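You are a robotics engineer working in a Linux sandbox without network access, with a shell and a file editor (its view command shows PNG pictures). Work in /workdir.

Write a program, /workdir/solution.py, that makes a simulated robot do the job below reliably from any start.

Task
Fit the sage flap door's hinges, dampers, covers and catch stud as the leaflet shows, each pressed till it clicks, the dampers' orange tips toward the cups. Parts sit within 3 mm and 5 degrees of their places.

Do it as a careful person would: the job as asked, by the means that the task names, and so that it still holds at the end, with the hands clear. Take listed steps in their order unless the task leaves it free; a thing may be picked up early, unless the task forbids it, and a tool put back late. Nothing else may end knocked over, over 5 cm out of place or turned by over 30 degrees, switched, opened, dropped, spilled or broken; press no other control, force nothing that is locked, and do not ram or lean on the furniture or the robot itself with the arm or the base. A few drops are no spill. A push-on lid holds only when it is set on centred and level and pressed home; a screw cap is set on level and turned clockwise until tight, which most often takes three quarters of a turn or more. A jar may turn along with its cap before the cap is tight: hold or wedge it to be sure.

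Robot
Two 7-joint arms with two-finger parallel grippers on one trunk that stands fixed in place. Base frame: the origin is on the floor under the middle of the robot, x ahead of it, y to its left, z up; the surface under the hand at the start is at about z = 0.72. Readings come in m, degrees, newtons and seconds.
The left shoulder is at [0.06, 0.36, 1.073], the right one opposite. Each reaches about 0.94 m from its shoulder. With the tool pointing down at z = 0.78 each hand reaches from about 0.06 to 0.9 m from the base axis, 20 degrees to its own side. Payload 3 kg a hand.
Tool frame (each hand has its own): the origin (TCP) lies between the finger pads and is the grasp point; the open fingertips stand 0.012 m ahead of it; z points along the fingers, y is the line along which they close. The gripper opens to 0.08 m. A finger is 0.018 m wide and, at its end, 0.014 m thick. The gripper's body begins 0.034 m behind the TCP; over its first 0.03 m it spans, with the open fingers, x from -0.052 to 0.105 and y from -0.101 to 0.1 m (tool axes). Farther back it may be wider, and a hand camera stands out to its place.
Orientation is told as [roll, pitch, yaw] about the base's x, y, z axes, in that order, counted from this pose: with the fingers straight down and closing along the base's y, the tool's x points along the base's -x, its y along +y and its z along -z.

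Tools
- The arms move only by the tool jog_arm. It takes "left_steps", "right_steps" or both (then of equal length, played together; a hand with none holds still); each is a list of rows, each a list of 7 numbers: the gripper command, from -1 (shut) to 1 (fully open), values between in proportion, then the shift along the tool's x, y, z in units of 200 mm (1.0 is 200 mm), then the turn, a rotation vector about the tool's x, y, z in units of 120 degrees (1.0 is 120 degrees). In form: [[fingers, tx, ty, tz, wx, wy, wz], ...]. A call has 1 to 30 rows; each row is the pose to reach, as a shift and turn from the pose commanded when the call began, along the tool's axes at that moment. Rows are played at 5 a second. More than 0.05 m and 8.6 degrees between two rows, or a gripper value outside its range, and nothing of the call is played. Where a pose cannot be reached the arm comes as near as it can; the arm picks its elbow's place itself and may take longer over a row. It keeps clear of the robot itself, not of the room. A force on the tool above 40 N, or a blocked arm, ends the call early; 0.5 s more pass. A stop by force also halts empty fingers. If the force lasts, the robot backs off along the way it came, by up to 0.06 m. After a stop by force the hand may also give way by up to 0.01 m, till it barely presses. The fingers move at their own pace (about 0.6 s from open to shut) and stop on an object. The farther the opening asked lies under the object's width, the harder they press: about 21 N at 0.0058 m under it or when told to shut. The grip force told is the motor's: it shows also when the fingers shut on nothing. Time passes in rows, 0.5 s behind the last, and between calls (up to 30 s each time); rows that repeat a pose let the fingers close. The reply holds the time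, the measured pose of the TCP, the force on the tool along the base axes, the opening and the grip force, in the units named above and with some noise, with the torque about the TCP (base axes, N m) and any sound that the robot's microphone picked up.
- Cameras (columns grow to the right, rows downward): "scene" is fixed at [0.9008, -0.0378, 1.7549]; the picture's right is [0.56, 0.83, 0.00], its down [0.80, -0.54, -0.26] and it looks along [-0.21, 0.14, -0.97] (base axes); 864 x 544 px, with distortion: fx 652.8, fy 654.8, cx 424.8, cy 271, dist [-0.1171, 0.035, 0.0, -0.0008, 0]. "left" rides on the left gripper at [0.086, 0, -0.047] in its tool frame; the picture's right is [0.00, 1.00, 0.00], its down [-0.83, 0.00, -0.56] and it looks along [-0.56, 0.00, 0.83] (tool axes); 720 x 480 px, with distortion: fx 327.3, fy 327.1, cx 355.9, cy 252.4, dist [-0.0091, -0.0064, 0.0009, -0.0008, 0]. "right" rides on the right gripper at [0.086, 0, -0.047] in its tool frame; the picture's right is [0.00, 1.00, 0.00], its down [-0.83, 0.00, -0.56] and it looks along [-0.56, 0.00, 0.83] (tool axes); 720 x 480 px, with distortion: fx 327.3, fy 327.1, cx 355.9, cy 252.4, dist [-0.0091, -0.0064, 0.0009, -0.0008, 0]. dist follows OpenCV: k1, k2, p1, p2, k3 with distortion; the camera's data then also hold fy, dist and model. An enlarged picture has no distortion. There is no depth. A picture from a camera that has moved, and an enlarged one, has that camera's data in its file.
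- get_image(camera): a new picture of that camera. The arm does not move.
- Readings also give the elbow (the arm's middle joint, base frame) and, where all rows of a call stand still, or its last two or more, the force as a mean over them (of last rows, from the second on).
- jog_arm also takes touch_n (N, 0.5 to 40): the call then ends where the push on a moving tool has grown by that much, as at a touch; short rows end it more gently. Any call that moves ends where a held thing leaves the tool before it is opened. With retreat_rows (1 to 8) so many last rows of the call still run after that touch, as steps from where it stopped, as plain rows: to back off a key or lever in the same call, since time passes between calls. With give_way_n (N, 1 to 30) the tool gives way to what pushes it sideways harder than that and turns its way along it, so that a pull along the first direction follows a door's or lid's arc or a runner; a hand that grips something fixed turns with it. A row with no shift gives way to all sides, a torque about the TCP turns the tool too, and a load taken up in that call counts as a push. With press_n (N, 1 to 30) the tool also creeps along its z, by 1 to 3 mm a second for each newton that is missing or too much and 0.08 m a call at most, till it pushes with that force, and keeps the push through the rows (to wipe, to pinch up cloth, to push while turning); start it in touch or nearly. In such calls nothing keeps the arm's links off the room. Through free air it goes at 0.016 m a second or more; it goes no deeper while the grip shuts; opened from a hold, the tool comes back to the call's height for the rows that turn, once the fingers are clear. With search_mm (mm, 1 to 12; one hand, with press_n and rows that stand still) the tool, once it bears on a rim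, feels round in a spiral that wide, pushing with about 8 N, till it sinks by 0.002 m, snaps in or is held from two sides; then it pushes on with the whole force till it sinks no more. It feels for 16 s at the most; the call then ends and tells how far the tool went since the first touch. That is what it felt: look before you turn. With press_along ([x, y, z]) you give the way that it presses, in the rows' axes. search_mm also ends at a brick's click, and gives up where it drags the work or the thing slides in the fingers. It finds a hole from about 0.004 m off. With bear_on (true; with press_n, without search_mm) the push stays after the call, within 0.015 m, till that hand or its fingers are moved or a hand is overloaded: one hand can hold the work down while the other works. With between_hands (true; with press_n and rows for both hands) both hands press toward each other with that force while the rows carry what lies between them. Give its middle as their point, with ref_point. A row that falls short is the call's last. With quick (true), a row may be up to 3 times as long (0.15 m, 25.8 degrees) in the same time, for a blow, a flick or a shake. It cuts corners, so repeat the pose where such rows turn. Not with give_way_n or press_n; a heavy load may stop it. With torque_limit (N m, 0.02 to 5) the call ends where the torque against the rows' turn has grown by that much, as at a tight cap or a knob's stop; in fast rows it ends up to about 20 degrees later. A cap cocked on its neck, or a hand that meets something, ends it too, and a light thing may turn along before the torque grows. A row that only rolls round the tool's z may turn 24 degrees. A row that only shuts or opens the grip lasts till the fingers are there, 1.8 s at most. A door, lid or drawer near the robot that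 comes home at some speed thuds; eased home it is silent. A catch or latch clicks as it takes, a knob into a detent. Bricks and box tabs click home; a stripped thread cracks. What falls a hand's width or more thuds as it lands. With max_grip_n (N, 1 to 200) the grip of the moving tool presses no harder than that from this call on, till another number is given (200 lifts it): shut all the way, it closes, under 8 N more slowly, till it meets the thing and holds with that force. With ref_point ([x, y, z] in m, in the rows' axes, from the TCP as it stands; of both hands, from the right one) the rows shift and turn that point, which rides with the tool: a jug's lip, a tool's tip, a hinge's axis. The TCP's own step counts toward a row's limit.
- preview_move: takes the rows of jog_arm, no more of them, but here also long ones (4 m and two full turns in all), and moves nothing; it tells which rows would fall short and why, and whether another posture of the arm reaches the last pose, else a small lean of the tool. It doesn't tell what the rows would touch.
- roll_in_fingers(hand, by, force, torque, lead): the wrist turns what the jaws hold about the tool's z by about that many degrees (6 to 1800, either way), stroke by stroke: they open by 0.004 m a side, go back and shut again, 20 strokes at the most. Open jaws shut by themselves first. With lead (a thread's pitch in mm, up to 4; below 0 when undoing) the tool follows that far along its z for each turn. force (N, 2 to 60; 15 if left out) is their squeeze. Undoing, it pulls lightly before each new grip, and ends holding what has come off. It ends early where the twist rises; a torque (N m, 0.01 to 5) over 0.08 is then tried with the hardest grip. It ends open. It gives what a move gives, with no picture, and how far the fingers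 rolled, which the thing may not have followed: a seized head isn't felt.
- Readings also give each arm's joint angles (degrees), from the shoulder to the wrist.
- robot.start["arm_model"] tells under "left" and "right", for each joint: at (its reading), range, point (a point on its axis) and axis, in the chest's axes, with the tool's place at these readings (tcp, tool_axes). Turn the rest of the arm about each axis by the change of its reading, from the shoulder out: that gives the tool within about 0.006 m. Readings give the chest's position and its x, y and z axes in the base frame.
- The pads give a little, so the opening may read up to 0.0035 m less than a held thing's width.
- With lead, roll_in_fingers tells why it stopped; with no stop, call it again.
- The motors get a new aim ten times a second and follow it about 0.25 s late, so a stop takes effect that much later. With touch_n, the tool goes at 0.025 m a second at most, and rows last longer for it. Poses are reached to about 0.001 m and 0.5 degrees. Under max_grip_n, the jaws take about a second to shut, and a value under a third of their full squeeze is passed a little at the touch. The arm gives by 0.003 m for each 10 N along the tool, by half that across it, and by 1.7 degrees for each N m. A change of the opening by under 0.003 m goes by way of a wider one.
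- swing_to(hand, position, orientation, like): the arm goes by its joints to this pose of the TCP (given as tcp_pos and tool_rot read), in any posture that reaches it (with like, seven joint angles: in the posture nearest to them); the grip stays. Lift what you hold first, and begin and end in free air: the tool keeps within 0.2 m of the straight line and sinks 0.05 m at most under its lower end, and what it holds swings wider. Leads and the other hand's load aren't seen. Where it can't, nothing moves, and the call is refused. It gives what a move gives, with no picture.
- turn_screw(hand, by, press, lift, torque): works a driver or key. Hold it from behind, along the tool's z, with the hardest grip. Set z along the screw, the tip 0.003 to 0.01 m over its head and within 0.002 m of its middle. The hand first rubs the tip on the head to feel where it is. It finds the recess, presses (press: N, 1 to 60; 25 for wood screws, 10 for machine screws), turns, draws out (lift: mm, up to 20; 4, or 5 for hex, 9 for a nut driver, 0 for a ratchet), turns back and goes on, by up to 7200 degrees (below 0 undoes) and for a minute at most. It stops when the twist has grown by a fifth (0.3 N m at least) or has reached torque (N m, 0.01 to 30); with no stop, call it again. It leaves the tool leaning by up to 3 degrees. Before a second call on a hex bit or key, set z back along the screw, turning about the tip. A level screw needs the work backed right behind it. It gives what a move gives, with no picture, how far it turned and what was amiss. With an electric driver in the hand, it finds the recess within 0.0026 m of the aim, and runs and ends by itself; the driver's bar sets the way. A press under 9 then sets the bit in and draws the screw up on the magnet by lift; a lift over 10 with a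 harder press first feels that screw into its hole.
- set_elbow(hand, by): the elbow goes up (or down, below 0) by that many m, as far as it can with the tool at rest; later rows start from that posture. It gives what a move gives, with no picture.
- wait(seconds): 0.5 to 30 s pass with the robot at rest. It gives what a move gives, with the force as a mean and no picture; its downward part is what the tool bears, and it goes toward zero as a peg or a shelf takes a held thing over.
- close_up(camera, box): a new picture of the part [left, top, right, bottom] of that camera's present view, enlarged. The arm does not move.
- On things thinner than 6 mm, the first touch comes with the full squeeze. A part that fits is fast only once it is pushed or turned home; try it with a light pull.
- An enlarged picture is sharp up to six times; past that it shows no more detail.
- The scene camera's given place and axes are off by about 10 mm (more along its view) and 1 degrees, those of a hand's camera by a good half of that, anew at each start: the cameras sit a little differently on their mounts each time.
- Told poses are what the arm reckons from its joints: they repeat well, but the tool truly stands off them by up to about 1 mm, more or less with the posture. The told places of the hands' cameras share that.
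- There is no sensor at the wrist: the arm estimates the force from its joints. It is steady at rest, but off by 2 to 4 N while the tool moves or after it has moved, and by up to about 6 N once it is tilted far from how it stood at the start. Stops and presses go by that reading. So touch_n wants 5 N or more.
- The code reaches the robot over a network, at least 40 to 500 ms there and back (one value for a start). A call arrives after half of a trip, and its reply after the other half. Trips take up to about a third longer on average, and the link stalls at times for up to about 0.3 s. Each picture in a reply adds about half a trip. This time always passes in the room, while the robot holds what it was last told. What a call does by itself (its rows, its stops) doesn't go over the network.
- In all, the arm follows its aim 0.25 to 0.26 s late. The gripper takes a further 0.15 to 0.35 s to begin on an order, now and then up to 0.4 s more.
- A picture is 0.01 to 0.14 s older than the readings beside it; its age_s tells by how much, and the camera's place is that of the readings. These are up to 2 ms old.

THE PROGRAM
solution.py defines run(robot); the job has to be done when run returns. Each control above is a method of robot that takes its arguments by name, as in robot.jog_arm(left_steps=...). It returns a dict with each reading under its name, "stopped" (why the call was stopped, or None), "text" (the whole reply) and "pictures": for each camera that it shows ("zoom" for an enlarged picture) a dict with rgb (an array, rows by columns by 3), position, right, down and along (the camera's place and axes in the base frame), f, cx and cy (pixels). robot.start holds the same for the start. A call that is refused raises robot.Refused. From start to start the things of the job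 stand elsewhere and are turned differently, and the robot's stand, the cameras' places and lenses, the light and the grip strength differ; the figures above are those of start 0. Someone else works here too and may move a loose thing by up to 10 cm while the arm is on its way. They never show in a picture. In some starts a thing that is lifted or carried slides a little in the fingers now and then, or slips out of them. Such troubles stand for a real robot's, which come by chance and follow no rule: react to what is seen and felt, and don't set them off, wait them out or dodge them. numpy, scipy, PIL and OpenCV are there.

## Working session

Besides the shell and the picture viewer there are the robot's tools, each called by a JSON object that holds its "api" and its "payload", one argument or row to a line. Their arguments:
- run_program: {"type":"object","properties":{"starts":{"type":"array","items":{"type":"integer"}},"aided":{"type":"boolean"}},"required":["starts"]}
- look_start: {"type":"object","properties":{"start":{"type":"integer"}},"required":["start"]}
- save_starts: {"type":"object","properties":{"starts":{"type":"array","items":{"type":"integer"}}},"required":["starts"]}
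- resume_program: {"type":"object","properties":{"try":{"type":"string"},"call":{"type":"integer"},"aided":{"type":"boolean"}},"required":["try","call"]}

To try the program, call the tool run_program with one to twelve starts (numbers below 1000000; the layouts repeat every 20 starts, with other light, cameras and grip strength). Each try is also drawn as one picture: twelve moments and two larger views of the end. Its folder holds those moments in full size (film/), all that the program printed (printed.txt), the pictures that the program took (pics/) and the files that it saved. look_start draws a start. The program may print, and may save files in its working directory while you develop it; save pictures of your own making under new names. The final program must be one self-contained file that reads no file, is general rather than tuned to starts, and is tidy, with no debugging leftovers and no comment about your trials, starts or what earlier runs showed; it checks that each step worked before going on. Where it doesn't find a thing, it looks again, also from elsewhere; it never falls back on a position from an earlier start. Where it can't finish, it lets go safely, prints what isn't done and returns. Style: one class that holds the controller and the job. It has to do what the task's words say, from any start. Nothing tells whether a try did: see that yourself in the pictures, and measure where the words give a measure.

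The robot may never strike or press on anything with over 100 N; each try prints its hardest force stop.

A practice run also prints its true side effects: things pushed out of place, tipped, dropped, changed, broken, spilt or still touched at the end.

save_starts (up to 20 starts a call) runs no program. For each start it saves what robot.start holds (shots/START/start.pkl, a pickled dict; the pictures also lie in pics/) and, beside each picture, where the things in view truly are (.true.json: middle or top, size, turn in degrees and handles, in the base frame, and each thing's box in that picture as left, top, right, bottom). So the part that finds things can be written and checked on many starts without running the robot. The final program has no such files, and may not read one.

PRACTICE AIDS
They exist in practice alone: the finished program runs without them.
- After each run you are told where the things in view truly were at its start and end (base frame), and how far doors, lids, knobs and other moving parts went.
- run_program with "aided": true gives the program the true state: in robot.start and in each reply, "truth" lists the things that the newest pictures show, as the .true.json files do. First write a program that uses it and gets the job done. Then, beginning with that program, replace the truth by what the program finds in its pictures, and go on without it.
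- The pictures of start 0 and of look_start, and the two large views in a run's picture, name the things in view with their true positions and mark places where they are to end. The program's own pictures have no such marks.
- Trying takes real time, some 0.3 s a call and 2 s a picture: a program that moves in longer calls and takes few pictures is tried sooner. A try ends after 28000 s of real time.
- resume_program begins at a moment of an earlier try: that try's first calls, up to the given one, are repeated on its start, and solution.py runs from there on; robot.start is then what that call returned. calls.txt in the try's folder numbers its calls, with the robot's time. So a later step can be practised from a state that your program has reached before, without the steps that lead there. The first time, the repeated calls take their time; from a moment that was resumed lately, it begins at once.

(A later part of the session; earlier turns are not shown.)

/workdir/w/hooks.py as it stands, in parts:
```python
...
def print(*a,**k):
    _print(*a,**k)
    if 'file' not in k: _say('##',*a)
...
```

{"api": "run_program", "payload": {
  "starts": [20,21,22,23,24,25,27,28,29,30,31,32]
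}}

```text
start 20: the program ran to its end; ended at 1131 s after 439 calls; force stops 0; side effects: none; picture: runs/013_start20/film.png
truly, at the start (base frame, m): sage flap door middle [0.725, 0.0, 0.731], turned -41.0 degrees; press-in hinge middle [0.464, 0.117, 0.746], turned -45.0 degrees; soft-close damper middle [0.555, -0.079, 0.731], turned -133.0 degrees; arm cover middle [0.451, -0.039, 0.727], turned -19.0 degrees; press-in hinge middle [0.556, 0.209, 0.746], turned -45.0 degrees; soft-close damper middle [0.584, -0.149, 0.731], turned -127.0 degrees; arm cover middle [0.76, -0.252, 0.727], turned -15.0 degrees; catch stud middle [0.347, 0.055, 0.73], turned -108.0 degrees; flap door leaflet middle [0.938, 0.234, 0.794], turned -36.0 degrees
truly, at the end (base frame, m): sage flap door middle [0.716, -0.011, 0.731], turned -37.0 degrees; press-in hinge middle [0.464, 0.117, 0.746], turned -45.0 degrees; soft-close damper middle [0.56, 0.032, 0.752], turned -38.0 degrees; arm cover middle [0.451, -0.039, 0.727], turned -19.0 degrees; press-in hinge middle [0.556, 0.209, 0.746], turned -45.0 degrees; soft-close damper middle [0.62, -0.013, 0.752], turned -37.0 degrees; arm cover middle [0.739, -0.105, 0.748], turned 98.0 degrees; catch stud middle [0.347, 0.055, 0.73], turned -108.0 degrees
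Setback: the door isn't where it was.
Setback: the door isn't where it was.
Setback: the door isn't where it was.
Setback: the door isn't where it was.
Setback: the door isn't where it was.
Setback: the door isn't where it was.
Setback: the door isn't where it was.
Setback: the door isn't where it was.
Setback: the door isn't where it was.
Setback: the door isn't where it was.
Setback: the door isn't where it was.
Setback: the door isn't where it was.
Not done: hinge 1, hinge 2, damper 1, damper 2, cover 1, cover 2, stud.
sim 1131s real 1743s cpu 408s

start 21: the program did not end by itself; ended at 94 s after 53 calls; force stops 0; side effects: none; picture: runs/013_start21/film.png
truly, at the start (base frame, m): sage flap door middle [0.51, -0.116, 0.731], turned -91.0 degrees; press-in hinge middle [0.411, 0.155, 0.746], turned -90.0 degrees; soft-close damper middle [0.293, -0.156, 0.731], turned -7.0 degrees; arm cover middle [0.331, -0.318, 0.727], turned -61.0 degrees; press-in hinge middle [0.541, 0.155, 0.746], turned -90.0 degrees; soft-close damper middle [0.306, 0.033, 0.731], turned 85.0 degrees; arm cover middle [0.373, 0.07, 0.729], turned 32.0 degrees; catch stud middle [0.25, 0.064, 0.73], turned 59.0 degrees; yellow socket breaker middle [0.664, -0.505, 0.761], turned -90.0 degrees; surge cartridge middle [0.535, -0.495, 0.732], turned -90.0 degrees; black leakage switch middle [0.775, -0.44, 0.761], turned -90.0 degrees; flap door leaflet middle [0.785, -0.034, 0.794], turned -88.0 degrees; green light breaker middle [0.664, -0.555, 0.761], turned -90.0 degrees; surge protector base middle [0.775, -0.5, 0.749], turned -90.0 degrees; green earth bar middle [0.523, -0.58, 0.731], turned -90.0 degrees; purple hob breaker middle [0.664, -0.605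, 0.761], turned -90.0 degrees
truly, at the end (base frame, m): sage flap door middle [0.51, -0.116, 0.731], turned -91.0 degrees; press-in hinge middle [0.411, 0.155, 0.746], turned -90.0 degrees; soft-close damper middle [0.293, -0.156, 0.731], turned -7.0 degrees; arm cover middle [0.331, -0.318, 0.727], turned -61.0 degrees; press-in hinge middle [0.541, 0.155, 0.746], turned -90.0 degrees; soft-close damper middle [0.306, 0.033, 0.731], turned 85.0 degrees; arm cover middle [0.373, 0.07, 0.729], turned 32.0 degrees; catch stud middle [0.25, 0.064, 0.73], turned 59.0 degrees; blue neutral bar middle [0.523, -0.68, 0.731], turned -90.0 degrees; green earth bar middle [0.523, -0.58, 0.731], turned -90.0 degrees
Setback: no hinge is found.

start 22: the program did not end by itself; ended at 88 s after 42 calls; force stops 0; side effects: none; picture: runs/013_start22/film.png
truly, at the start (base frame, m): sage flap door middle [0.702, -0.058, 0.731], turned -43.0 degrees; press-in hinge middle [0.383, -0.032, 0.733], turned 50.0 degrees; soft-close damper middle [0.678, -0.306, 0.731], turned 38.0 degrees; arm cover middle [0.553, -0.161, 0.727], turned -14.0 degrees; press-in hinge middle [0.52, 0.174, 0.746], turned -45.0 degrees; soft-close damper middle [0.753, -0.294, 0.731], turned -149.0 degrees; arm cover middle [0.48, -0.019, 0.729], turned 137.0 degrees; catch stud middle [0.54, -0.075, 0.73], turned -161.0 degrees; flap door leaflet middle [0.823, 0.238, 0.794], turned -41.0 degrees
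truly, at the end (base frame, m): sage flap door middle [0.702, -0.058, 0.731], turned -43.0 degrees; press-in hinge middle [0.383, -0.032, 0.733], turned 50.0 degrees; soft-close damper middle [0.678, -0.306, 0.731], turned 38.0 degrees; arm cover middle [0.553, -0.161, 0.727], turned -14.0 degrees; press-in hinge middle [0.52, 0.174, 0.746], turned -45.0 degrees; soft-close damper middle [0.753, -0.294, 0.731], turned -149.0 degrees; arm cover middle [0.48, -0.019, 0.729], turned 137.0 degrees; catch stud middle [0.54, -0.075, 0.73], turned -161.0 degrees

start 23: the program ran to its end; ended at 612 s after 222 calls; force stops 0; side effects: none; picture: runs/013_start23/film.png
truly, at the start (base frame, m): sage flap door middle [0.634, -0.02, 0.731], turned -37.0 degrees; press-in hinge middle [0.393, 0.117, 0.746], turned -45.0 degrees; soft-close damper middle [0.287, 0.048, 0.731], turned -165.0 degrees; arm cover middle [0.484, -0.123, 0.727], turned 47.0 degrees; press-in hinge middle [0.485, 0.209, 0.746], turned -45.0 degrees; soft-close damper middle [0.434, -0.076, 0.731], turned -2.0 degrees; arm cover middle [0.618, -0.243, 0.727], turned 67.0 degrees; catch stud middle [0.522, -0.159, 0.73], turned 15.0 degrees; flap door leaflet middle [0.867, 0.235, 0.794], turned -42.0 degrees; surge cartridge middle [0.94, -0.255, 0.732], turned -45.0 degrees
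truly, at the end (base frame, m): sage flap door middle [0.633, -0.02, 0.731], turned -37.0 degrees; press-in hinge middle [0.6, 0.129, 0.749], turned -37.0 degrees; soft-close damper middle [0.287, 0.048, 0.731], turned -165.0 degrees; arm cover middle [0.484, -0.123, 0.727], turned 47.0 degrees; press-in hinge middle [0.495, 0.218, 0.753], turned -45.0 degrees; soft-close damper middle [0.434, -0.076, 0.731], turned -2.0 degrees; arm cover middle [0.618, -0.243, 0.727], turned 67.0 degrees; catch stud middle [0.522, -0.159, 0.73], turned 15.0 degrees
Setback: the hinge doesn't hold still over its seat.
Setback: the hinge isn't where it was seen.
Setback: no hinge is found.
Setback: no hinge is found.
Setback: no hinge is found.
Setback: no hinge is found.
Setback: no hinge is found.
Setback: no hinge is found.
Setback: no hinge is found.
Setback: no hinge is found.
Setback: no hinge is found.
Setback: no hinge is found.
Not done: hinge 2, damper 1, damper 2, cover 1, cover 2, stud.
sim 297s real 1291s cpu 461s

start 24: the program did not end by itself; ended at 73 s after 43 calls; force stops 0; side effects: none; picture: runs/013_start24/film.png
truly, at the start (base frame, m): sage flap door middle [0.621, 0.02, 0.731], turned -42.0 degrees; press-in hinge middle [0.313, 0.065, 0.738], turned 4.0 degrees; soft-close damper middle [0.457, -0.031, 0.731], turned 175.0 degrees; arm cover middle [0.419, -0.071, 0.727], turned -116.0 degrees; press-in hinge middle [0.45, 0.244, 0.746], turned -45.0 degrees; soft-close damper middle [0.541, -0.124, 0.731], turned 6.0 degrees; arm cover middle [0.585, -0.208, 0.727], turned -2.0 degrees; catch stud middle [0.473, -0.092, 0.73], turned 7.0 degrees; flap door leaflet middle [0.815, 0.252, 0.794], turned -48.0 degrees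; surge cartridge middle [0.905, -0.219, 0.732], turned -45.0 degrees
truly, at the end (base frame, m): sage flap door middle [0.621, 0.02, 0.731], turned -42.0 degrees; press-in hinge middle [0.313, 0.065, 0.738], turned 4.0 degrees; soft-close damper middle [0.457, -0.031, 0.731], turned 175.0 degrees; arm cover middle [0.419, -0.071, 0.727], turned -116.0 degrees; press-in hinge middle [0.45, 0.244, 0.746], turned -45.0 degrees; soft-close damper middle [0.541, -0.124, 0.731], turned 6.0 degrees; arm cover middle [0.585, -0.208, 0.727], turned -2.0 degrees; catch stud middle [0.473, -0.092, 0.73], turned 7.0 degrees

start 25: the program did not end by itself; ended at 256 s after 103 calls; force stops 0; side effects: none; picture: runs/013_start25/film.png
truly, at the start (base frame, m): sage flap door middle [0.775, -0.061, 0.731], turned -53.0 degrees; press-in hinge middle [0.545, -0.078, 0.733], turned 48.0 degrees; soft-close damper middle [0.355, 0.059, 0.731], turned 71.0 degrees; arm cover middle [0.431, -0.006, 0.727], turned -149.0 degrees; press-in hinge middle [0.607, 0.162, 0.735], turned 5.0 degrees; soft-close damper middle [0.507, 0.003, 0.731], turned 150.0 degrees; arm cover middle [0.587, -0.181, 0.727], turned 44.0 degrees; flap door leaflet middle [0.938, 0.216, 0.794], turned -53.0 degrees
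truly, at the end (base frame, m): sage flap door middle [0.774, -0.063, 0.731], turned -52.0 degrees; press-in hinge middle [0.545, -0.078, 0.733], turned 48.0 degrees; soft-close damper middle [0.355, 0.059, 0.731], turned 71.0 degrees; arm cover middle [0.431, -0.006, 0.727], turned -149.0 degrees; press-in hinge middle [0.607, 0.162, 0.735], turned 5.0 degrees; soft-close damper middle [0.507, 0.003, 0.731], turned 150.0 degrees; arm cover middle [0.587, -0.181, 0.727], turned 44.0 degrees; catch stud middle [0.426, 0.237, 0.73], turned 158.0 degrees
Setback: the door isn't where it was.
Setback: the door isn't where it was.

start 27: the program ran to its end; ended at 1111 s after 450 calls; force stops 0; side effects: none; picture: runs/013_start27/film.png
truly, at the start (base frame, m): sage flap door middle [0.695, 0.046, 0.731], turned -46.0 degrees; press-in hinge middle [0.464, 0.188, 0.746], turned -45.0 degrees; soft-close damper middle [0.434, 0.262, 0.731], turned -99.0 degrees; arm cover middle [0.568, -0.003, 0.727], turned 48.0 degrees; press-in hinge middle [0.556, 0.28, 0.746], turned -45.0 degrees; soft-close damper middle [0.591, -0.063, 0.731], turned -3.0 degrees; arm cover middle [0.686, -0.198, 0.727], turned -175.0 degrees; catch stud middle [0.522, 0.023, 0.73], turned -81.0 degrees; surge cartridge middle [1.011, -0.184, 0.732], turned -45.0 degrees
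truly, at the end (base frame, m): sage flap door middle [0.683, 0.033, 0.731], turned -42.0 degrees; press-in hinge middle [0.464, 0.188, 0.746], turned -45.0 degrees; soft-close damper middle [0.434, 0.262, 0.731], turned -99.0 degrees; arm cover middle [0.587, 0.038, 0.748], turned -43.0 degrees; press-in hinge middle [0.556, 0.28, 0.746], turned -45.0 degrees; soft-close damper middle [0.532, 0.087, 0.752], turned -42.0 degrees; arm cover middle [0.721, -0.083, 0.748], turned -87.0 degrees; catch stud middle [0.522, 0.023, 0.73], turned -81.0 degrees
Setback: the door isn't where it was.
Setback: the door isn't where it was.
Setback: the door isn't where it was.
Setback: the door isn't where it was.
Setback: the door isn't where it was.
Setback: the door isn't where it was.
Setback: the door isn't where it was.
Setback: the door isn't where it was.
Setback: the door isn't where it was.
Setback: the door isn't where it was.
Setback: the door isn't where it was.
Setback: the door isn't where it was.
Not done: hinge 1, hinge 2, damper 1, damper 2, cover 1, cover 2, stud.
sim 1111s real 1707s cpu 344s

start 28: the program ran to its end; ended at 508 s after 310 calls; force stops 0; side effects: none; picture: runs/013_start28/film.png
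truly, at the start (base frame, m): sage flap door middle [0.646, 0.141, 0.731], turned -48.0 degrees; press-in hinge middle [0.393, 0.259, 0.746], turned -45.0 degrees; soft-close damper middle [0.455, 0.131, 0.731], turned 109.0 degrees; arm cover middle [0.391, 0.119, 0.727], turned -128.0 degrees; press-in hinge middle [0.485, 0.351, 0.746], turned -45.0 degrees; soft-close damper middle [0.29, 0.181, 0.731], turned -171.0 degrees; arm cover middle [0.497, 0.072, 0.727], turned -6.0 degrees; catch stud middle [0.576, 0.424, 0.73], turned -126.0 degrees
truly, at the end (base frame, m): sage flap door middle [0.646, 0.141, 0.731], turned -48.0 degrees; press-in hinge middle [0.643, 0.292, 0.749], turned -48.0 degrees; soft-close damper middle [0.633, 0.283, 0.768], turned -48.0 degrees; arm cover middle [0.391, 0.119, 0.727], turned -128.0 degrees; press-in hinge middle [0.797, 0.122, 0.749], turned -48.0 degrees; soft-close damper middle [0.29, 0.181, 0.731], turned -171.0 degrees; arm cover middle [0.497, 0.072, 0.727], turned -6.0 degrees; catch stud middle [0.576, 0.424, 0.73], turned -126.0 degrees
Setback: there is no way to move the damper.
Setback: there is no way to move the damper.
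Setback: there is no way to move the damper.
Setback: there is no way to move the damper.
Setback: there is no way to move the damper.
Setback: there is no way to move the damper.
Setback: there is no way to move the damper.
Setback: there is no way to move the damper.
Setback: there is no way to move the damper.
Setback: there is no way to move the damper.
Setback: there is no way to move the damper.
Setback: there is no way to move the damper.
Not done: damper 2, cover 1, cover 2, stud.
sim 508s real 829s cpu 138s

start 29: the program ran to its end; ended at 596 s after 295 calls; force stops 0; side effects: none; picture: runs/013_start29/film.png
truly, at the start (base frame, m): sage flap door middle [0.536, -0.164, 0.731], turned -100.0 degrees; press-in hinge middle [0.461, 0.105, 0.746], turned -90.0 degrees; soft-close damper middle [0.352, 0.042, 0.731], turned 162.0 degrees; arm cover middle [0.352, -0.422, 0.727], turned 72.0 degrees; press-in hinge middle [0.572, 0.132, 0.738], turned -172.0 degrees; soft-close damper middle [0.341, -0.128, 0.731], turned -104.0 degrees; arm cover middle [0.356, -0.063, 0.727], turned -140.0 degrees; catch stud middle [0.374, -0.199, 0.73], turned -104.0 degrees; surge cartridge middle [0.585, -0.545, 0.732], turned -90.0 degrees
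truly, at the end (base frame, m): sage flap door middle [0.536, -0.164, 0.731], turned -99.0 degrees; press-in hinge middle [0.615, -0.293, 0.749], turned -100.0 degrees; soft-close damper middle [0.64, -0.064, 0.768], turned -99.0 degrees; arm cover middle [0.641, -0.298, 0.762], turned 81.0 degrees; press-in hinge middle [0.653, -0.066, 0.749], turned -100.0 degrees; soft-close damper middle [0.602, -0.291, 0.768], turned -99.0 degrees; arm cover middle [0.679, -0.071, 0.762], turned -100.0 degrees; catch stud middle [0.475, -0.153, 0.741], turned -95.0 degrees
Setback: the cover doesn't hold still over its seat.
Setback: the cover doesn't hold still over its seat.
All parts are fitted.
sim 595s real 851s cpu 78s

start 30: the program did not end by itself; ended at 87 s after 42 calls; force stops 0; side effects: none; picture: runs/013_start30/film.png
truly, at the start (base frame, m): sage flap door middle [0.755, -0.095, 0.731], turned 134.0 degrees; press-in hinge middle [0.464, 0.046, 0.746], turned -45.0 degrees; soft-close damper middle [0.487, -0.04, 0.731], turned 107.0 degrees; arm cover middle [0.365, -0.041, 0.727], turned -38.0 degrees; press-in hinge middle [0.605, 0.115, 0.744], turned 5.0 degrees; soft-close damper middle [0.688, -0.24, 0.731], turned 114.0 degrees; arm cover middle [0.547, -0.157, 0.727], turned -108.0 degrees; catch stud middle [0.457, -0.13, 0.73], turned -160.0 degrees
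truly, at the end (base frame, m): sage flap door middle [0.755, -0.095, 0.731], turned 134.0 degrees; press-in hinge middle [0.464, 0.046, 0.746], turned -45.0 degrees; soft-close damper middle [0.487, -0.04, 0.731], turned 107.0 degrees; arm cover middle [0.365, -0.041, 0.727], turned -38.0 degrees; press-in hinge middle [0.605, 0.115, 0.744], turned 5.0 degrees; soft-close damper middle [0.688, -0.24, 0.731], turned 114.0 degrees; arm cover middle [0.547, -0.157, 0.727], turned -108.0 degrees; catch stud middle [0.457, -0.13, 0.73], turned -160.0 degrees

start 31: the program ran to its end; ended at 1009 s after 386 calls; force stops 0; side effects: none; picture: runs/013_start31/film.png
truly, at the start (base frame, m): sage flap door middle [0.764, -0.04, 0.731], turned -44.0 degrees; press-in hinge middle [0.499, 0.082, 0.746], turned -45.0 degrees; soft-close damper middle [0.507, -0.061, 0.731], turned -16.0 degrees; arm cover middle [0.625, -0.098, 0.729], turned 163.0 degrees; press-in hinge middle [0.591, 0.174, 0.746], turned -45.0 degrees; soft-close damper middle [0.541, -0.131, 0.731], turned 160.0 degrees; arm cover middle [0.723, -0.217, 0.727], turned 70.0 degrees; catch stud middle [0.398, 0.022, 0.73], turned 87.0 degrees
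truly, at the end (base frame, m): sage flap door middle [0.756, -0.051, 0.731], turned -41.0 degrees; press-in hinge middle [0.499, 0.082, 0.746], turned -45.0 degrees; soft-close damper middle [0.507, -0.061, 0.731], turned -16.0 degrees; arm cover middle [0.658, -0.049, 0.748], turned -40.0 degrees; press-in hinge middle [0.591, 0.174, 0.746], turned -45.0 degrees; soft-close damper middle [0.541, -0.131, 0.731], turned 160.0 degrees; arm cover middle [0.76, -0.138, 0.748], turned -42.0 degrees; catch stud middle [0.398, 0.022, 0.73], turned 87.0 degrees
Setback: the door isn't where it was.
Setback: the door isn't where it was.
Setback: the door isn't where it was.
Setback: the door isn't where it was.
Setback: the door isn't where it was.
Setback: the door isn't where it was.
Setback: the door isn't where it was.
Setback: the door isn't where it was.
Setback: the door isn't where it was.
Setback: the door isn't where it was.
Setback: the door can't be brought within reach.
Setback: the door can't be brought within reach.
Not done: hinge 1, hinge 2, damper 1, damper 2, cover 1, cover 2, stud.
sim 974s real 1589s cpu 391s

start 32: the program ran to its end; ended at 754 s after 423 calls; force stops 0; side effects: none; picture: runs/013_start32/film.png
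truly, at the start (base frame, m): sage flap door middle [0.636, 0.069, 0.731], turned 135.0 degrees; press-in hinge middle [0.358, 0.223, 0.746], turned -45.0 degrees; soft-close damper middle [0.339, 0.104, 0.731], turned 127.0 degrees; arm cover middle [0.538, -0.022, 0.727], turned -28.0 degrees; press-in hinge middle [0.45, 0.315, 0.746], turned -45.0 degrees; soft-close damper middle [0.407, 0.088, 0.731], turned -1.0 degrees; arm cover middle [0.448, 0.036, 0.727], turned 29.0 degrees; catch stud middle [0.45, 0.207, 0.732], turned -157.0 degrees
truly, at the end (base frame, m): sage flap door middle [0.638, 0.069, 0.731], turned 135.0 degrees; press-in hinge middle [0.486, 0.08, 0.749], turned 135.0 degrees; soft-close damper middle [0.659, -0.072, 0.768], turned 135.0 degrees; arm cover middle [0.468, 0.062, 0.767], turned -45.0 degrees; press-in hinge middle [0.65, -0.082, 0.749], turned 135.0 degrees; soft-close damper middle [0.496, 0.09, 0.768], turned 135.0 degrees; arm cover middle [0.631, -0.101, 0.762], turned -45.0 degrees; catch stud middle [0.681, 0.113, 0.741], turned -166.0 degrees
Setback: the damper isn't where it was seen.
Setback: the cover doesn't hold still over its seat.
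Setback: the cover doesn't hold still over its seat.
Setback: no cover is found.
Setback: no cover is found.
Setback: no cover is found.
Setback: there is no way to move the cover.
Setback: no grasp of the stud holds up.
All parts are fitted.
sim 754s real 1127s cpu 168s
```

```bash
cd /workdir/runs; tail -n2 013_start22/printed.txt 013_start22/log.txt 013_start21/log.txt| cut -c1-200; cat /sys/fs/cgroup/memory.events /sys/fs/cgroup/memory.max /sys/fs/cgroup/memory.peak 2>&1; free -m; du -sh /workdir/runs; df -h /workdir | tail -1; grep -v "^ *[a-z]*\[" 013_start25/log.txt | sed -n 18,70p | cut -c1-260
```

```text
==> 013_start22/printed.txt <==

==> 013_start22/log.txt <==
          damper[675.9 -301.3 729.7 | 0.7 -0.9 37.2] 
          cover[480.0 -20.3 731.6 | 2.9 0.9 -43.5]

==> 013_start21/log.txt <==
  72.4    fit o015_site 0.77 [510.4 -116.5 740.9 | 0.1 -0.0 -90.5]
  72.4    fit o016_leaflet 0.00 None
cat: /sys/fs/cgroup/memory.events: No such file or directory
cat: /sys/fs/cgroup/memory.max: No such file or directory
cat: /sys/fs/cgroup/memory.peak: No such file or directory
               total        used        free      shared  buff/cache   available
Mem:            3984         366        3019          13         823        3617
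Swap:              0           0           0
2.1G	/workdir/runs
/dev/vda        252G  4.0G   78G   5% /
  81.8    fit o011_site 0.82 [774.9 -61.3 741.3 | 0.2 0.3 -52.7]
  81.8    fit o012_leaflet 0.80 [815.4 125.4 721.3 | 0.2 0.1 -53.7]
  81.8    fit o013_rack 0.66 [458.8 183.5 738.1 | -0.0 0.0 -44.8]
  81.8    parts o014_survey 25s door [775.0 -61.3 740.8 | 0.0 0.0 -52.7] clutter 10 
  81.8 slide_door goal[719.0 -77.3 740.8 | 0.0 0.0 -76.7]
 125.8 sight_door . [-115.0 86.8 0.0 | 0.0 0.0 0.0]
 125.8    fit o015_site 0.80 [773.6 83.0 741.1 | -0.0 0.0 -52.7]
 130.3      play left 7 {'touch_n': 8} left [-0.   0.8  0.7] 0.3deg z 745.8 F [-0.4, 0.2, -0.5] w 0.0136
 132.1      play left 3 {} left [ 0.5  0.5 -0.5] 0.1deg z 745.3 F [1.19, 0.91, 0.04] w 0.0037
 141.0 sight_door . [173.6 -83.6 0.0 | 0.0 0.0 0.0]
 141.0    fit o016_site 0.00 None
 141.0 ## Setback: the door isn't where it was.
 141.0 recover
 148.5 survey
 166.8    fit o017_site 0.82 [774.3 -62.2 741.2 | 0.2 0.3 -52.4]
 166.8    parts o018_survey 25s door [774.3 -62.2 740.8 | 0.0 0.0 -52.4] clutter 10 
 166.8 slide_door goal[718.3 -78.2 740.8 | 0.0 0.0 -76.4]
 210.5 sight_door . [-115.0 86.8 0.0 | 0.0 0.0 0.0]
 210.5    fit o019_site 0.80 [772.0 81.6 740.8 | -0.0 0.0 -52.4]
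 215.2      play left 7 {'touch_n': 8} left [ 0.3 -0.5 -0.5] 0.5deg z 744.3 F [-0.9, 1.0, -0.7] w 0.0139
 217.0      play left 3 {} left [0.5 0.8 0.4] 0.7deg z 744.7 F [0.19, 1.54, -1.22] w 0.0037
 225.9 sight_door . [173.6 -83.6 0.0 | 0.0 0.0 0.0]
 225.9    fit o020_site 0.00 None
 225.9 ## Setback: the door isn't where it was.
 225.9 recover
 233.2 survey
 251.9    fit o021_site 0.82 [773.3 -63.1 741.3 | 0.2 0.3 -51.9]
 251.9    parts o022_survey 25s door [773.3 -63.2 740.8 | 0.0 0.0 -51.9] clutter 10 
```

```bash
cd /workdir; dmesg 2>/dev/null | grep -i -m3 "oom\|killed"; cat w/mont.py; cd runs; python3 - <<'E'
import cv2,numpy as np
fs=['013_start25/o015_site.jpg','013_start25/o016_site.jpg','013_start21/o014_survey.jpg']
ims=[cv2.imread(f) for f in fs]; print([i.shape for i in ims])
cv2.imwrite('../w/a.png',np.hstack([cv2.resize(i,(int(i.shape[1]*520/i.shape[0]),520),interpolation=cv2.INTER_AREA) for i in ims]))
E
grep -n "fit o01[1-4]" 013_start21/log.txt; grep -v "sight_\|^ *[a-z]*\[" 013_start23/log.txt | sed -n 36,75p | cut -c1-200
```

```text
import sys,cv2,numpy as np
def mont(out,files,cols,w=600,flip=False,label=True):
    ims=[]
    for f in files:
        im=cv2.imread(f) if isinstance(f,str) else f
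        if flip: im=im[::-1,::-1]
        h=int(w*2/3); s=min(w/im.shape[1],h/im.shape[0])
        im=cv2.resize(im,None,fx=s,fy=s,interpolation=cv2.INTER_AREA if s<1 else cv2.INTER_LINEAR)
        c=np.zeros((h,w,3),np.uint8); c[:im.shape[0],:im.shape[1]]=im[:h,:w]
        if label and isinstance(f,str): cv2.putText(c,f.split('/')[-1][:-4],(3,14),0,0.5,(0,255,255),1)
        ims.append(c)
    while len(ims)%cols: ims.append(np.zeros_like(ims[0]))
    cv2.imwrite(out,np.vstack([np.hstack(ims[i:i+cols]) for i in range(0,len(ims),cols)]))
if __name__=='__main__':
    mont(sys.argv[1],sys.argv[4:],int(sys.argv[2]),abs(int(sys.argv[3])),int(sys.argv[3])<0)
[(482, 720, 3), (482, 720, 3), (1600, 1600, 3)]
18:  72.4    fit o011_site 0.77 [510.4 -116.5 740.9 | 0.1 0.0 -90.5]
19:  72.4    fit o012_leaflet 0.00 None
20:  72.4    fit o013_rack 0.37 [454.1 153.8 738.0 | -0.0 0.0 -89.7]
 152.4    held [-11.3 -0.2 18.5 | 175.9 -0.3 91.0]
 152.4    fit o021_site 0.84 [582.9 104.5 741.0 | -0.1 -0.0 -37.0]
 155.5    fit o022_hinge 0.57 [579.5 101.7 761.0 | 4.0 0.2 -36.1]
 155.5    held [-13.5 -0.0 20.8 | -179.9 -0.6 90.3]
 155.5    fit o023_site 0.81 [582.7 104.6 741.1 | -0.1 -0.1 -36.9]
 159.7    fit o024_hinge 0.55 [580.6 104.1 762.9 | 0.2 -0.2 -37.0]
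 159.7    held [-13.4 0.2 21.3 | -179.5 -0.4 90.1]
 159.7    fit o025_site 0.81 [582.8 104.5 741.0 | -0.0 -0.0 -37.0]
 161.7    line_up -> [590.7 115.6 762.2 | 179.5 0.5 53.1]
 161.7 press_home [590.7 115.6 762.2 | 179.5 0.5 53.1]
 163.8      play left 5 {'touch_n': 7} left [1.2 0.7 1.9] 0.4deg z 762.1 F [0.7, -0.5, -1.7] w 0.0177 heard: snap stopped in row 5 (left hand): the force on the tool changed 
 164.9    press_home -> True
 164.9 let_go
 168.3    fit o026_hinge 0.56 [581.2 104.1 741.5 | -0.3 -0.5 -36.4]
 168.3 fit_part hinge[460.3 186.4 733.5 | -2.0 -3.5 -44.0] hinge 2
 168.3 take hinge[460.3 186.4 733.5 | -2.0 -3.5 -44.0] 
 190.5    fit o027_hinge 0.43 [468.7 191.1 733.3 | -0.7 -2.9 -44.7]
 195.6      play right 9 {'touch_n': 8} left [0.2 0.3 0.2] 0.1deg z 757.1 F [0.8, 1.4, 0.4] w 0.0299
 197.2      play right 3 {} left [-0.1  0.2  0.5] 0.1deg z 757.6 F [1.22, 1.39, 1.31] w 0.0177
 198.7      play right 3 {} left [ 0.3 -0.9 -0.8] 0.2deg z 781.8 F [-0.2, 2.3, -2.0] w 0.0177
 198.7    take -> right cost 1.2 grasp [0.0 16.0 23.9 | 0.0 -20.0 90.0] open 30
 198.7 line_up hinge 2 [115.0 68.5 0.0 | 0.0 0.0 0.0]
 203.8    fit o028_hinge 0.54 [762.7 -40.5 781.7 | -2.4 0.4 -36.7]
 203.8    held [28.4 0.3 10.1 | 158.0 -0.3 -90.0]
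 203.8    fit o029_site 0.76 [765.9 -34.6 740.5 | -0.1 -0.0 -36.7]
 207.1    fit o030_hinge 0.57 [766.5 -35.6 762.7 | 2.2 0.1 -36.7]
 207.1    held [28.5 0.3 9.6 | 160.4 -0.4 -89.9]
 207.1    fit o031_site 0.77 [766.0 -34.4 740.6 | -0.1 -0.1 -36.7]
 210.4    fit o032_hinge 0.53 [766.7 -33.7 762.3 | 1.9 -0.5 -36.6]
 210.4    held [28.4 0.3 9.4 | 162.7 -0.3 -90.1]
 210.4    fit o033_site 0.76 [766.1 -34.4 740.5 | -0.0 -0.0 -36.6]
 213.6    fit o034_hinge 0.58 [766.2 -33.7 761.4 | -2.2 0.1 -36.8]
 213.6    held [28.3 0.3 9.9 | 160.5 -0.3 -89.9]
 213.6    fit o035_site 0.77 [766.0 -34.2 740.7 | -0.0 -0.0 -36.6]
 213.6 ## Setback: the hinge doesn't hold still over its seat.
 213.6 recover
 213.6 put_down [468.7 191.1 733.3 | -0.7 -2.9 -44.7]
 221.4      play right 6 {'touch_n': 6} left [-0.5  1.4 19.2] 0.2deg z 769.0 F [0.5, -0.2, 0.4] w 0.0177 stopped in row 3 (right hand): the force on the tool changed
 221.4 let_go
 228.3 survey
```

View /workdir/w/a.png

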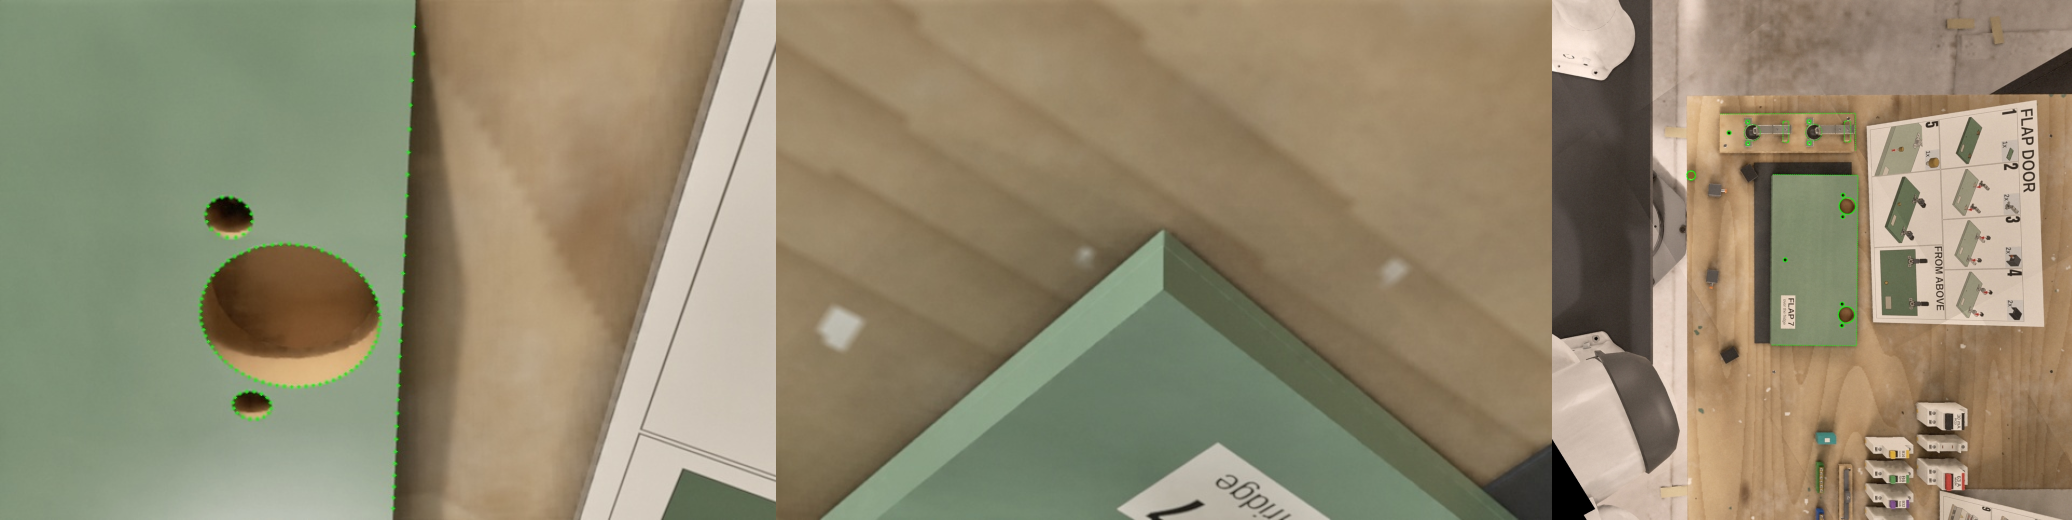

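```bash
cd /workdir/runs; cat > ../w/lg.sh <<'E'
#!/bin/bash
# lg.sh dir from_time to_time
awk -v a=$2 -v b=$3 '{ if ($1+0>0 || $1=="0.0") t=$1+0; if (t>=a && t<=b) print }' /workdir/runs/$1/log.txt | grep -v "sight_load\|sight_door\|let_go\|line_up ->\| take [a-z]*\[\|^ *[0-9.]* line_up\|press_home \[" | sed 's/stopped in row.*hand): the force on the tool changed.*/TOUCH/; s/  */ /g' | cut -c1-${4:-190}
E
chmod +x ../w/lg.sh; grep -n "Setback\|fit_part\|set_aside" 013_start32/log.txt | cut -c1-120 | sed -n 6,30p
```

```text
127: 238.4 fit_part damper[373.5 41.0 729.8 | 0.0 0.8 125.4] damper 1
153: 287.8 fit_part cover[538.1 -20.8 731.6 | 0.0 -0.3 152.1] cover 2
184: 314.6 ## Setback: the cover doesn't hold still over its seat.
195: 336.0 fit_part cover[538.6 -20.1 731.5 | -0.2 -0.3 -28.4] cover 2
229: 400.5 ## Setback: the cover doesn't hold still over its seat.
241: 422.2 fit_part cover[540.2 -19.9 731.8 | -1.1 -1.4 -29.1] cover 2
270: 487.1 ## Setback: no cover is found.
276: 499.7 ## Setback: no cover is found.
282: 499.7 ## Setback: no cover is found.
289: 499.7 set_aside cover[448.8 37.1 731.7 | -1.3 0.1 29.1]
293: 549.6 ## Setback: there is no way to move the cover.
300: 567.7 set_aside cover[448.7 37.2 731.7 | 1.0 0.1 -151.1]
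312: 613.6 fit_part cover[573.8 47.2 751.7 | 0.0 0.0 135.4] cover 1
357: 658.9 fit_part stud[449.7 208.6 729.9 | 0.0 0.1 0.1] stud
367: 690.7 ## Setback: no grasp of the stud holds up.
373: 700.5 fit_part stud[449.7 208.6 729.9 | 0.1 -0.0 0.1] stud
```

```bash
cd /workdir; w/lg.sh 013_start32 300 315 | head -18; echo ...; w/lg.sh 013_start32 440 720 | grep -v "fit o.*site 0.[5-9]"
```

```text
 300.7 play right 3 {} left [-0.2 0.5 -0.1] 0.0deg z 812.1 F [-1.2, 3.2, -1.0] w 0.0238
 302.1 play right 3 {} left [0.2 0. 0.1] 0.4deg z 812.3 F [-1.6, 2.1, -1.4] w 0.0238
 303.0 fit o044_cover 0.72 [466.8 60.2 800.5 | 0.4 -0.1 134.5]
 303.0 held [1.8 0.6 9.8 | -169.6 -0.1 90.9]
 303.0 fit o045_site 0.56 [466.7 59.4 764.8 | -0.0 -0.1 135.7]
 305.9 fit o046_cover 0.64 [466.1 59.3 789.2 | -9.6 0.0 135.3]
 305.9 held [3.0 0.7 7.8 | -179.2 -0.3 91.1]
 305.9 fit o047_site 0.58 [466.0 59.2 764.8 | 0.0 -0.1 135.6]
 310.2 fit o048_cover 0.68 [467.9 59.8 784.2 | 10.1 0.0 135.8]
 310.2 held [2.2 0.8 9.6 | -169.3 -0.5 90.7]
 310.2 fit o049_site 0.67 [466.2 59.2 764.9 | -0.3 0.2 135.6]
 314.6 fit o050_cover 0.65 [465.3 57.9 790.7 | -14.5 0.2 135.7]
 314.6 held [3.4 0.8 5.5 | 176.4 -0.1 90.7]
 314.6 fit o051_site 0.61 [466.3 58.9 765.0 | -0.3 0.3 135.7]
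 314.6 ## Setback: the cover doesn't hold still over its seat.
 314.6 recover
 314.6 put_down [537.0 -20.8 730.8 | 0.3 -0.1 151.7]
...
 446.2 sight_part left cover[540.2 -19.9 731.8 | -1.1 -1.4 -29.1]
 446.2 fit o066_cover 0.74 [540.2 -21.4 731.6 | -0.2 -2.9 -30.0]
 464.8 sight_part right cover[540.2 -21.4 731.6 | -0.2 -2.9 -30.0]
 464.8 fit o067_cover 0.71 [539.1 -19.8 731.9 | 0.4 -4.2 -29.3]
 469.4 play right 9 {'touch_n': 8} left [-0.5 0.1 0.4] 0.2deg z 740.1 F [-1.7, 0.3, -0.7] w 0.0366
 471.1 play right 3 {} left [ 0.1 -0.2 -0.1] 0.0deg z 740.0 F [-1.6, 1.11, -0.33] w 0.0238
 472.4 play right 3 {} left [ 0.3 -0.2 -0.4] 0.1deg z 764.6 F [-1.7, 0.7, -2.7] w 0.0238
 472.4 take -> right cost 1.1 grasp [0.0 0.0 7.9 | 0.0 -20.0 90.0] open 36
 473.7 play right 3 {} left [ 0.2 -0.4 0. ] 0.1deg z 809.6 F [-2.7, 2.3, -1.6] w 0.0238
 475.1 play right 3 {} left [-0.7 0.3 0.1] 0.3deg z 809.7 F [-2.6, 1.0, -1.0] w 0.0238
 476.0 fit o068_cover 0.73 [467.8 61.1 801.0 | -0.5 0.1 -44.0]
 476.0 held [1.5 0.6 6.7 | 159.8 -0.7 -90.2]
 479.0 fit o070_cover 0.74 [466.4 59.7 787.6 | 0.1 0.3 -44.1]
 479.0 held [2.0 0.8 6.3 | 159.9 -0.9 -90.6]
 483.1 play right 5 {'touch_n': 7} left [-0.2 -0.2 2.6] 0.3deg z 771.9 F [-3.4, 0.7, -2.4] w 0.0238 heard: snap TOUCH
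 483.9 press_home -> True
 487.1 fit o072_cover 0.74 [466.9 59.9 765.1 | 0.1 0.3 -44.7]
 487.1 ## Setback: no cover is found.
 487.1 recover
 490.8 survey
 499.7 parts o074_survey 9s door [637.3 68.9 740.8 | 0.0 0.0 135.4] clutter 3 
 stud[449.8 208.6 730.0 | 0.1 -0.1 -0.1]
 499.7 ## Setback: no cover is found.
 499.7 recover
 499.7 survey
 499.7 parts o076_survey 10s door [637.3 68.9 740.8 | 0.0 0.0 135.4] clutter 3 
 stud[449.7 208.6 729.9 | 0.0 0.1 0.1]
 499.7 ## Setback: no cover is found.
 499.7 recover
 499.7 survey
 499.7 parts o078_survey 5s door [637.3 68.9 740.8 | 0.0 0.0 135.4] clutter 3 
 stud[449.8 208.6 729.9 | -0.0 0.1 0.1] 
 cover[448.8 37.1 731.7 | -1.3 0.1 29.1]
 499.7 set_aside cover[448.8 37.1 731.7 | -1.3 0.1 29.1]
 549.6 sight_part left cover[448.8 37.1 731.7 | -1.3 0.1 29.1]
 549.6 fit o079_cover 0.77 [449.1 35.5 731.5 | -0.9 -0.0 28.5]
 549.6 ## Setback: there is no way to move the cover.
 549.6 recover
 558.6 survey
 567.7 parts o081_survey 5s door [637.3 68.9 740.8 | 0.0 0.0 135.4] clutter 3 
 stud[449.7 208.6 729.9 | 0.0 0.1 0.1] 
 cover[448.7 37.2 731.7 | 1.0 0.1 -151.1]
 567.7 set_aside cover[448.7 37.2 731.7 | 1.0 0.1 -151.1]
 591.5 sight_part right cover[448.7 37.2 731.7 | 1.0 0.1 -151.1]
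 591.5 fit o082_cover 0.80 [448.2 36.3 731.5 | 0.4 0.1 -151.6]
 599.9 play right 9 {'touch_n': 8} left [0.3 0.2 0.2] 0.5deg z 741.7 F [-0.4, 1.2, -0.1] w 0.0449
 601.6 play right 3 {} left [ 0. -0.1 -0.1] 0.0deg z 741.6 F [-0.96, 2.04, -0.73] w 0.032
 602.9 play right 3 {} left [ 0.1 -0.6 -1.6] 0.3deg z 765.0 F [0.4, 1.7, -7.1] w 0.032 heard: pop
 602.9 take -> right cost 4.7 grasp [0.0 0.0 9.9 | 0.0 10.0 0.0] open 45
 602.9 put_down [573.8 47.2 751.7 | 0.0 0.0 135.4]
 604.2 play right 3 {} left [0.2 1.3 4.1] 0.5deg z 815.7 F [-1.3, 1.3, -1.1] w 0.032 J [40.8, 24.9, 3.5, 131.5, -16.6, 14.6, -149.2]
 610.5 play right 6 {'touch_n': 6} left [ 0.5 -0.2 3.1] 0.3deg z 762.8 F [-0.4, 0.3, -1.1] w 0.032 TOUCH
 613.6 fit_part cover[573.8 47.2 751.7 | 0.0 0.0 135.4] cover 1
 618.6 sight_part right cover[573.8 47.2 751.7 | 0.0 0.0 135.4]
 618.6 fit o083_cover 0.77 [572.0 46.0 751.9 | 1.0 -0.3 135.5]
 623.2 play right 9 {'touch_n': 8} left [-0. 0.3 -0.6] 0.1deg z 756.3 F [-2.9, 0.6, -0.4] w 0.036
 624.7 play right 3 {} left [ 0. -0.1 -0.1] 0.0deg z 756.2 F [-2.64, 0.62, -0.37] w 0.0238
 626.0 play right 3 {} left [ 0.1 -0.2 0. ] 0.0deg z 781.2 F [-1.6, 1.0, -2.1] w 0.0238
 626.0 take -> right cost 0.6 grasp [0.0 0.0 5.0 | 0.0 0.0 -90.0] open 36
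 630.0 fit o084_cover 0.76 [630.6 -100.7 799.2 | -0.5 -0.2 134.5]
 630.0 held [0.8 0.5 4.4 | 179.5 -0.1 90.9]
 633.2 fit o086_cover 0.73 [631.2 -100.0 786.4 | 0.1 0.8 135.8]
 633.2 held [1.2 0.8 4.1 | 180.0 -0.6 90.7]
 637.3 play right 5 {'touch_n': 7} left [ 0.5 -0. 5.4] 0.2deg z 771.9 F [-2.0, 0.7, 0.6] w 0.0238 TOUCH
 639.2 play right 6 {'press_n': 10} left [ 1.1 0.8 -0.6] 0.5deg z 771.3 F [-4.24, -0.05, 8.72] w 0.0238
 641.0 play right 6 {'press_n': 16} left [ 0. 0. -0.2] 0.2deg z 771.1 F [-3.92, -0.51, 15.28] w 0.0238
 642.9 play right 6 {'press_n': 24} left [ 0.2 0. -0.1] 0.3deg z 771.0 F [-7.5, -1.88, 23.24] w 0.0238
 643.8 play right 1 {} left [-0.2 0. -8.2] 0.5deg z 771.3 F [-2.7, 2.1, 8.1] w 0.0238 J [44.9, 43.4, -20.8, 106.3, 26.9, 34.7, -39.0]
 643.8 press_home -> False
 645.1 play right 3 {} left [-1.6 -0.9 -4.8] 0.6deg z 791.5 F [-2.0, 1.6, -2.0] w 0.0238 J [45.7, 40.8, -21.9, 107.2, 25.2, 36.9, -38.0]
 647.7 fit o088_cover 0.71 [631.4 -98.6 799.0 | -0.3 -0.5 135.7]
 647.7 held [1.2 0.8 4.1 | 179.8 -0.7 90.4]
 650.9 fit o090_cover 0.72 [631.5 -98.5 785.6 | 0.1 -0.1 135.4]
 650.9 held [1.5 0.9 4.0 | -179.8 -0.6 90.2]
 655.1 play right 5 {'touch_n': 7} left [-1.4 -1.4 3. ] 0.4deg z 769.4 F [-4.6, -1.5, -0.2] w 0.0238 heard: snap TOUCH
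 655.9 press_home -> True
 658.9 fit o092_cover 0.77 [631.2 -99.6 765.1 | 0.1 -0.6 135.7]
 658.9 fit_part stud[449.7 208.6 729.9 | 0.0 0.1 0.1] stud
 676.3 sight_part left stud[449.7 208.6 729.9 | 0.0 0.1 0.1]
 676.3 fit o093_stud 0.82 [450.3 206.6 730.2 | -0.1 0.0 -0.1]
 681.9 sight_part left stud[450.3 206.6 730.2 | -0.1 0.0 -0.1]
 681.9 fit o094_stud 0.82 [449.9 207.0 730.6 | -0.1 -0.0 -0.0]
 687.7 sight_part left stud[449.9 207.0 730.6 | -0.1 -0.0 -0.0]
 687.7 fit o095_stud 0.82 [450.5 206.7 730.7 | -0.0 -0.1 -6.0]
 690.7 sight_part left stud[450.5 206.7 730.7 | -0.0 -0.1 -6.0]
 690.7 fit o096_stud 0.80 [450.2 206.7 730.9 | -0.0 -0.2 -11.9]
 690.7 ## Setback: no grasp of the stud holds up.
 690.7 recover
 694.5 survey
 700.5 parts o098_survey 3s door [637.9 70.1 740.8 | 0.0 0.0 135.2] clutter 3 
 stud[449.7 208.6 729.9 | 0.1 -0.0 0.1]
 700.5 fit_part stud[449.7 208.6 729.9 | 0.1 -0.0 0.1] stud
 717.0 sight_part left stud[449.7 208.6 729.9 | 0.1 -0.0 0.1]
 717.0 fit o099_stud 0.81 [450.2 206.6 730.3 | -0.1 -0.0 -0.1]
```

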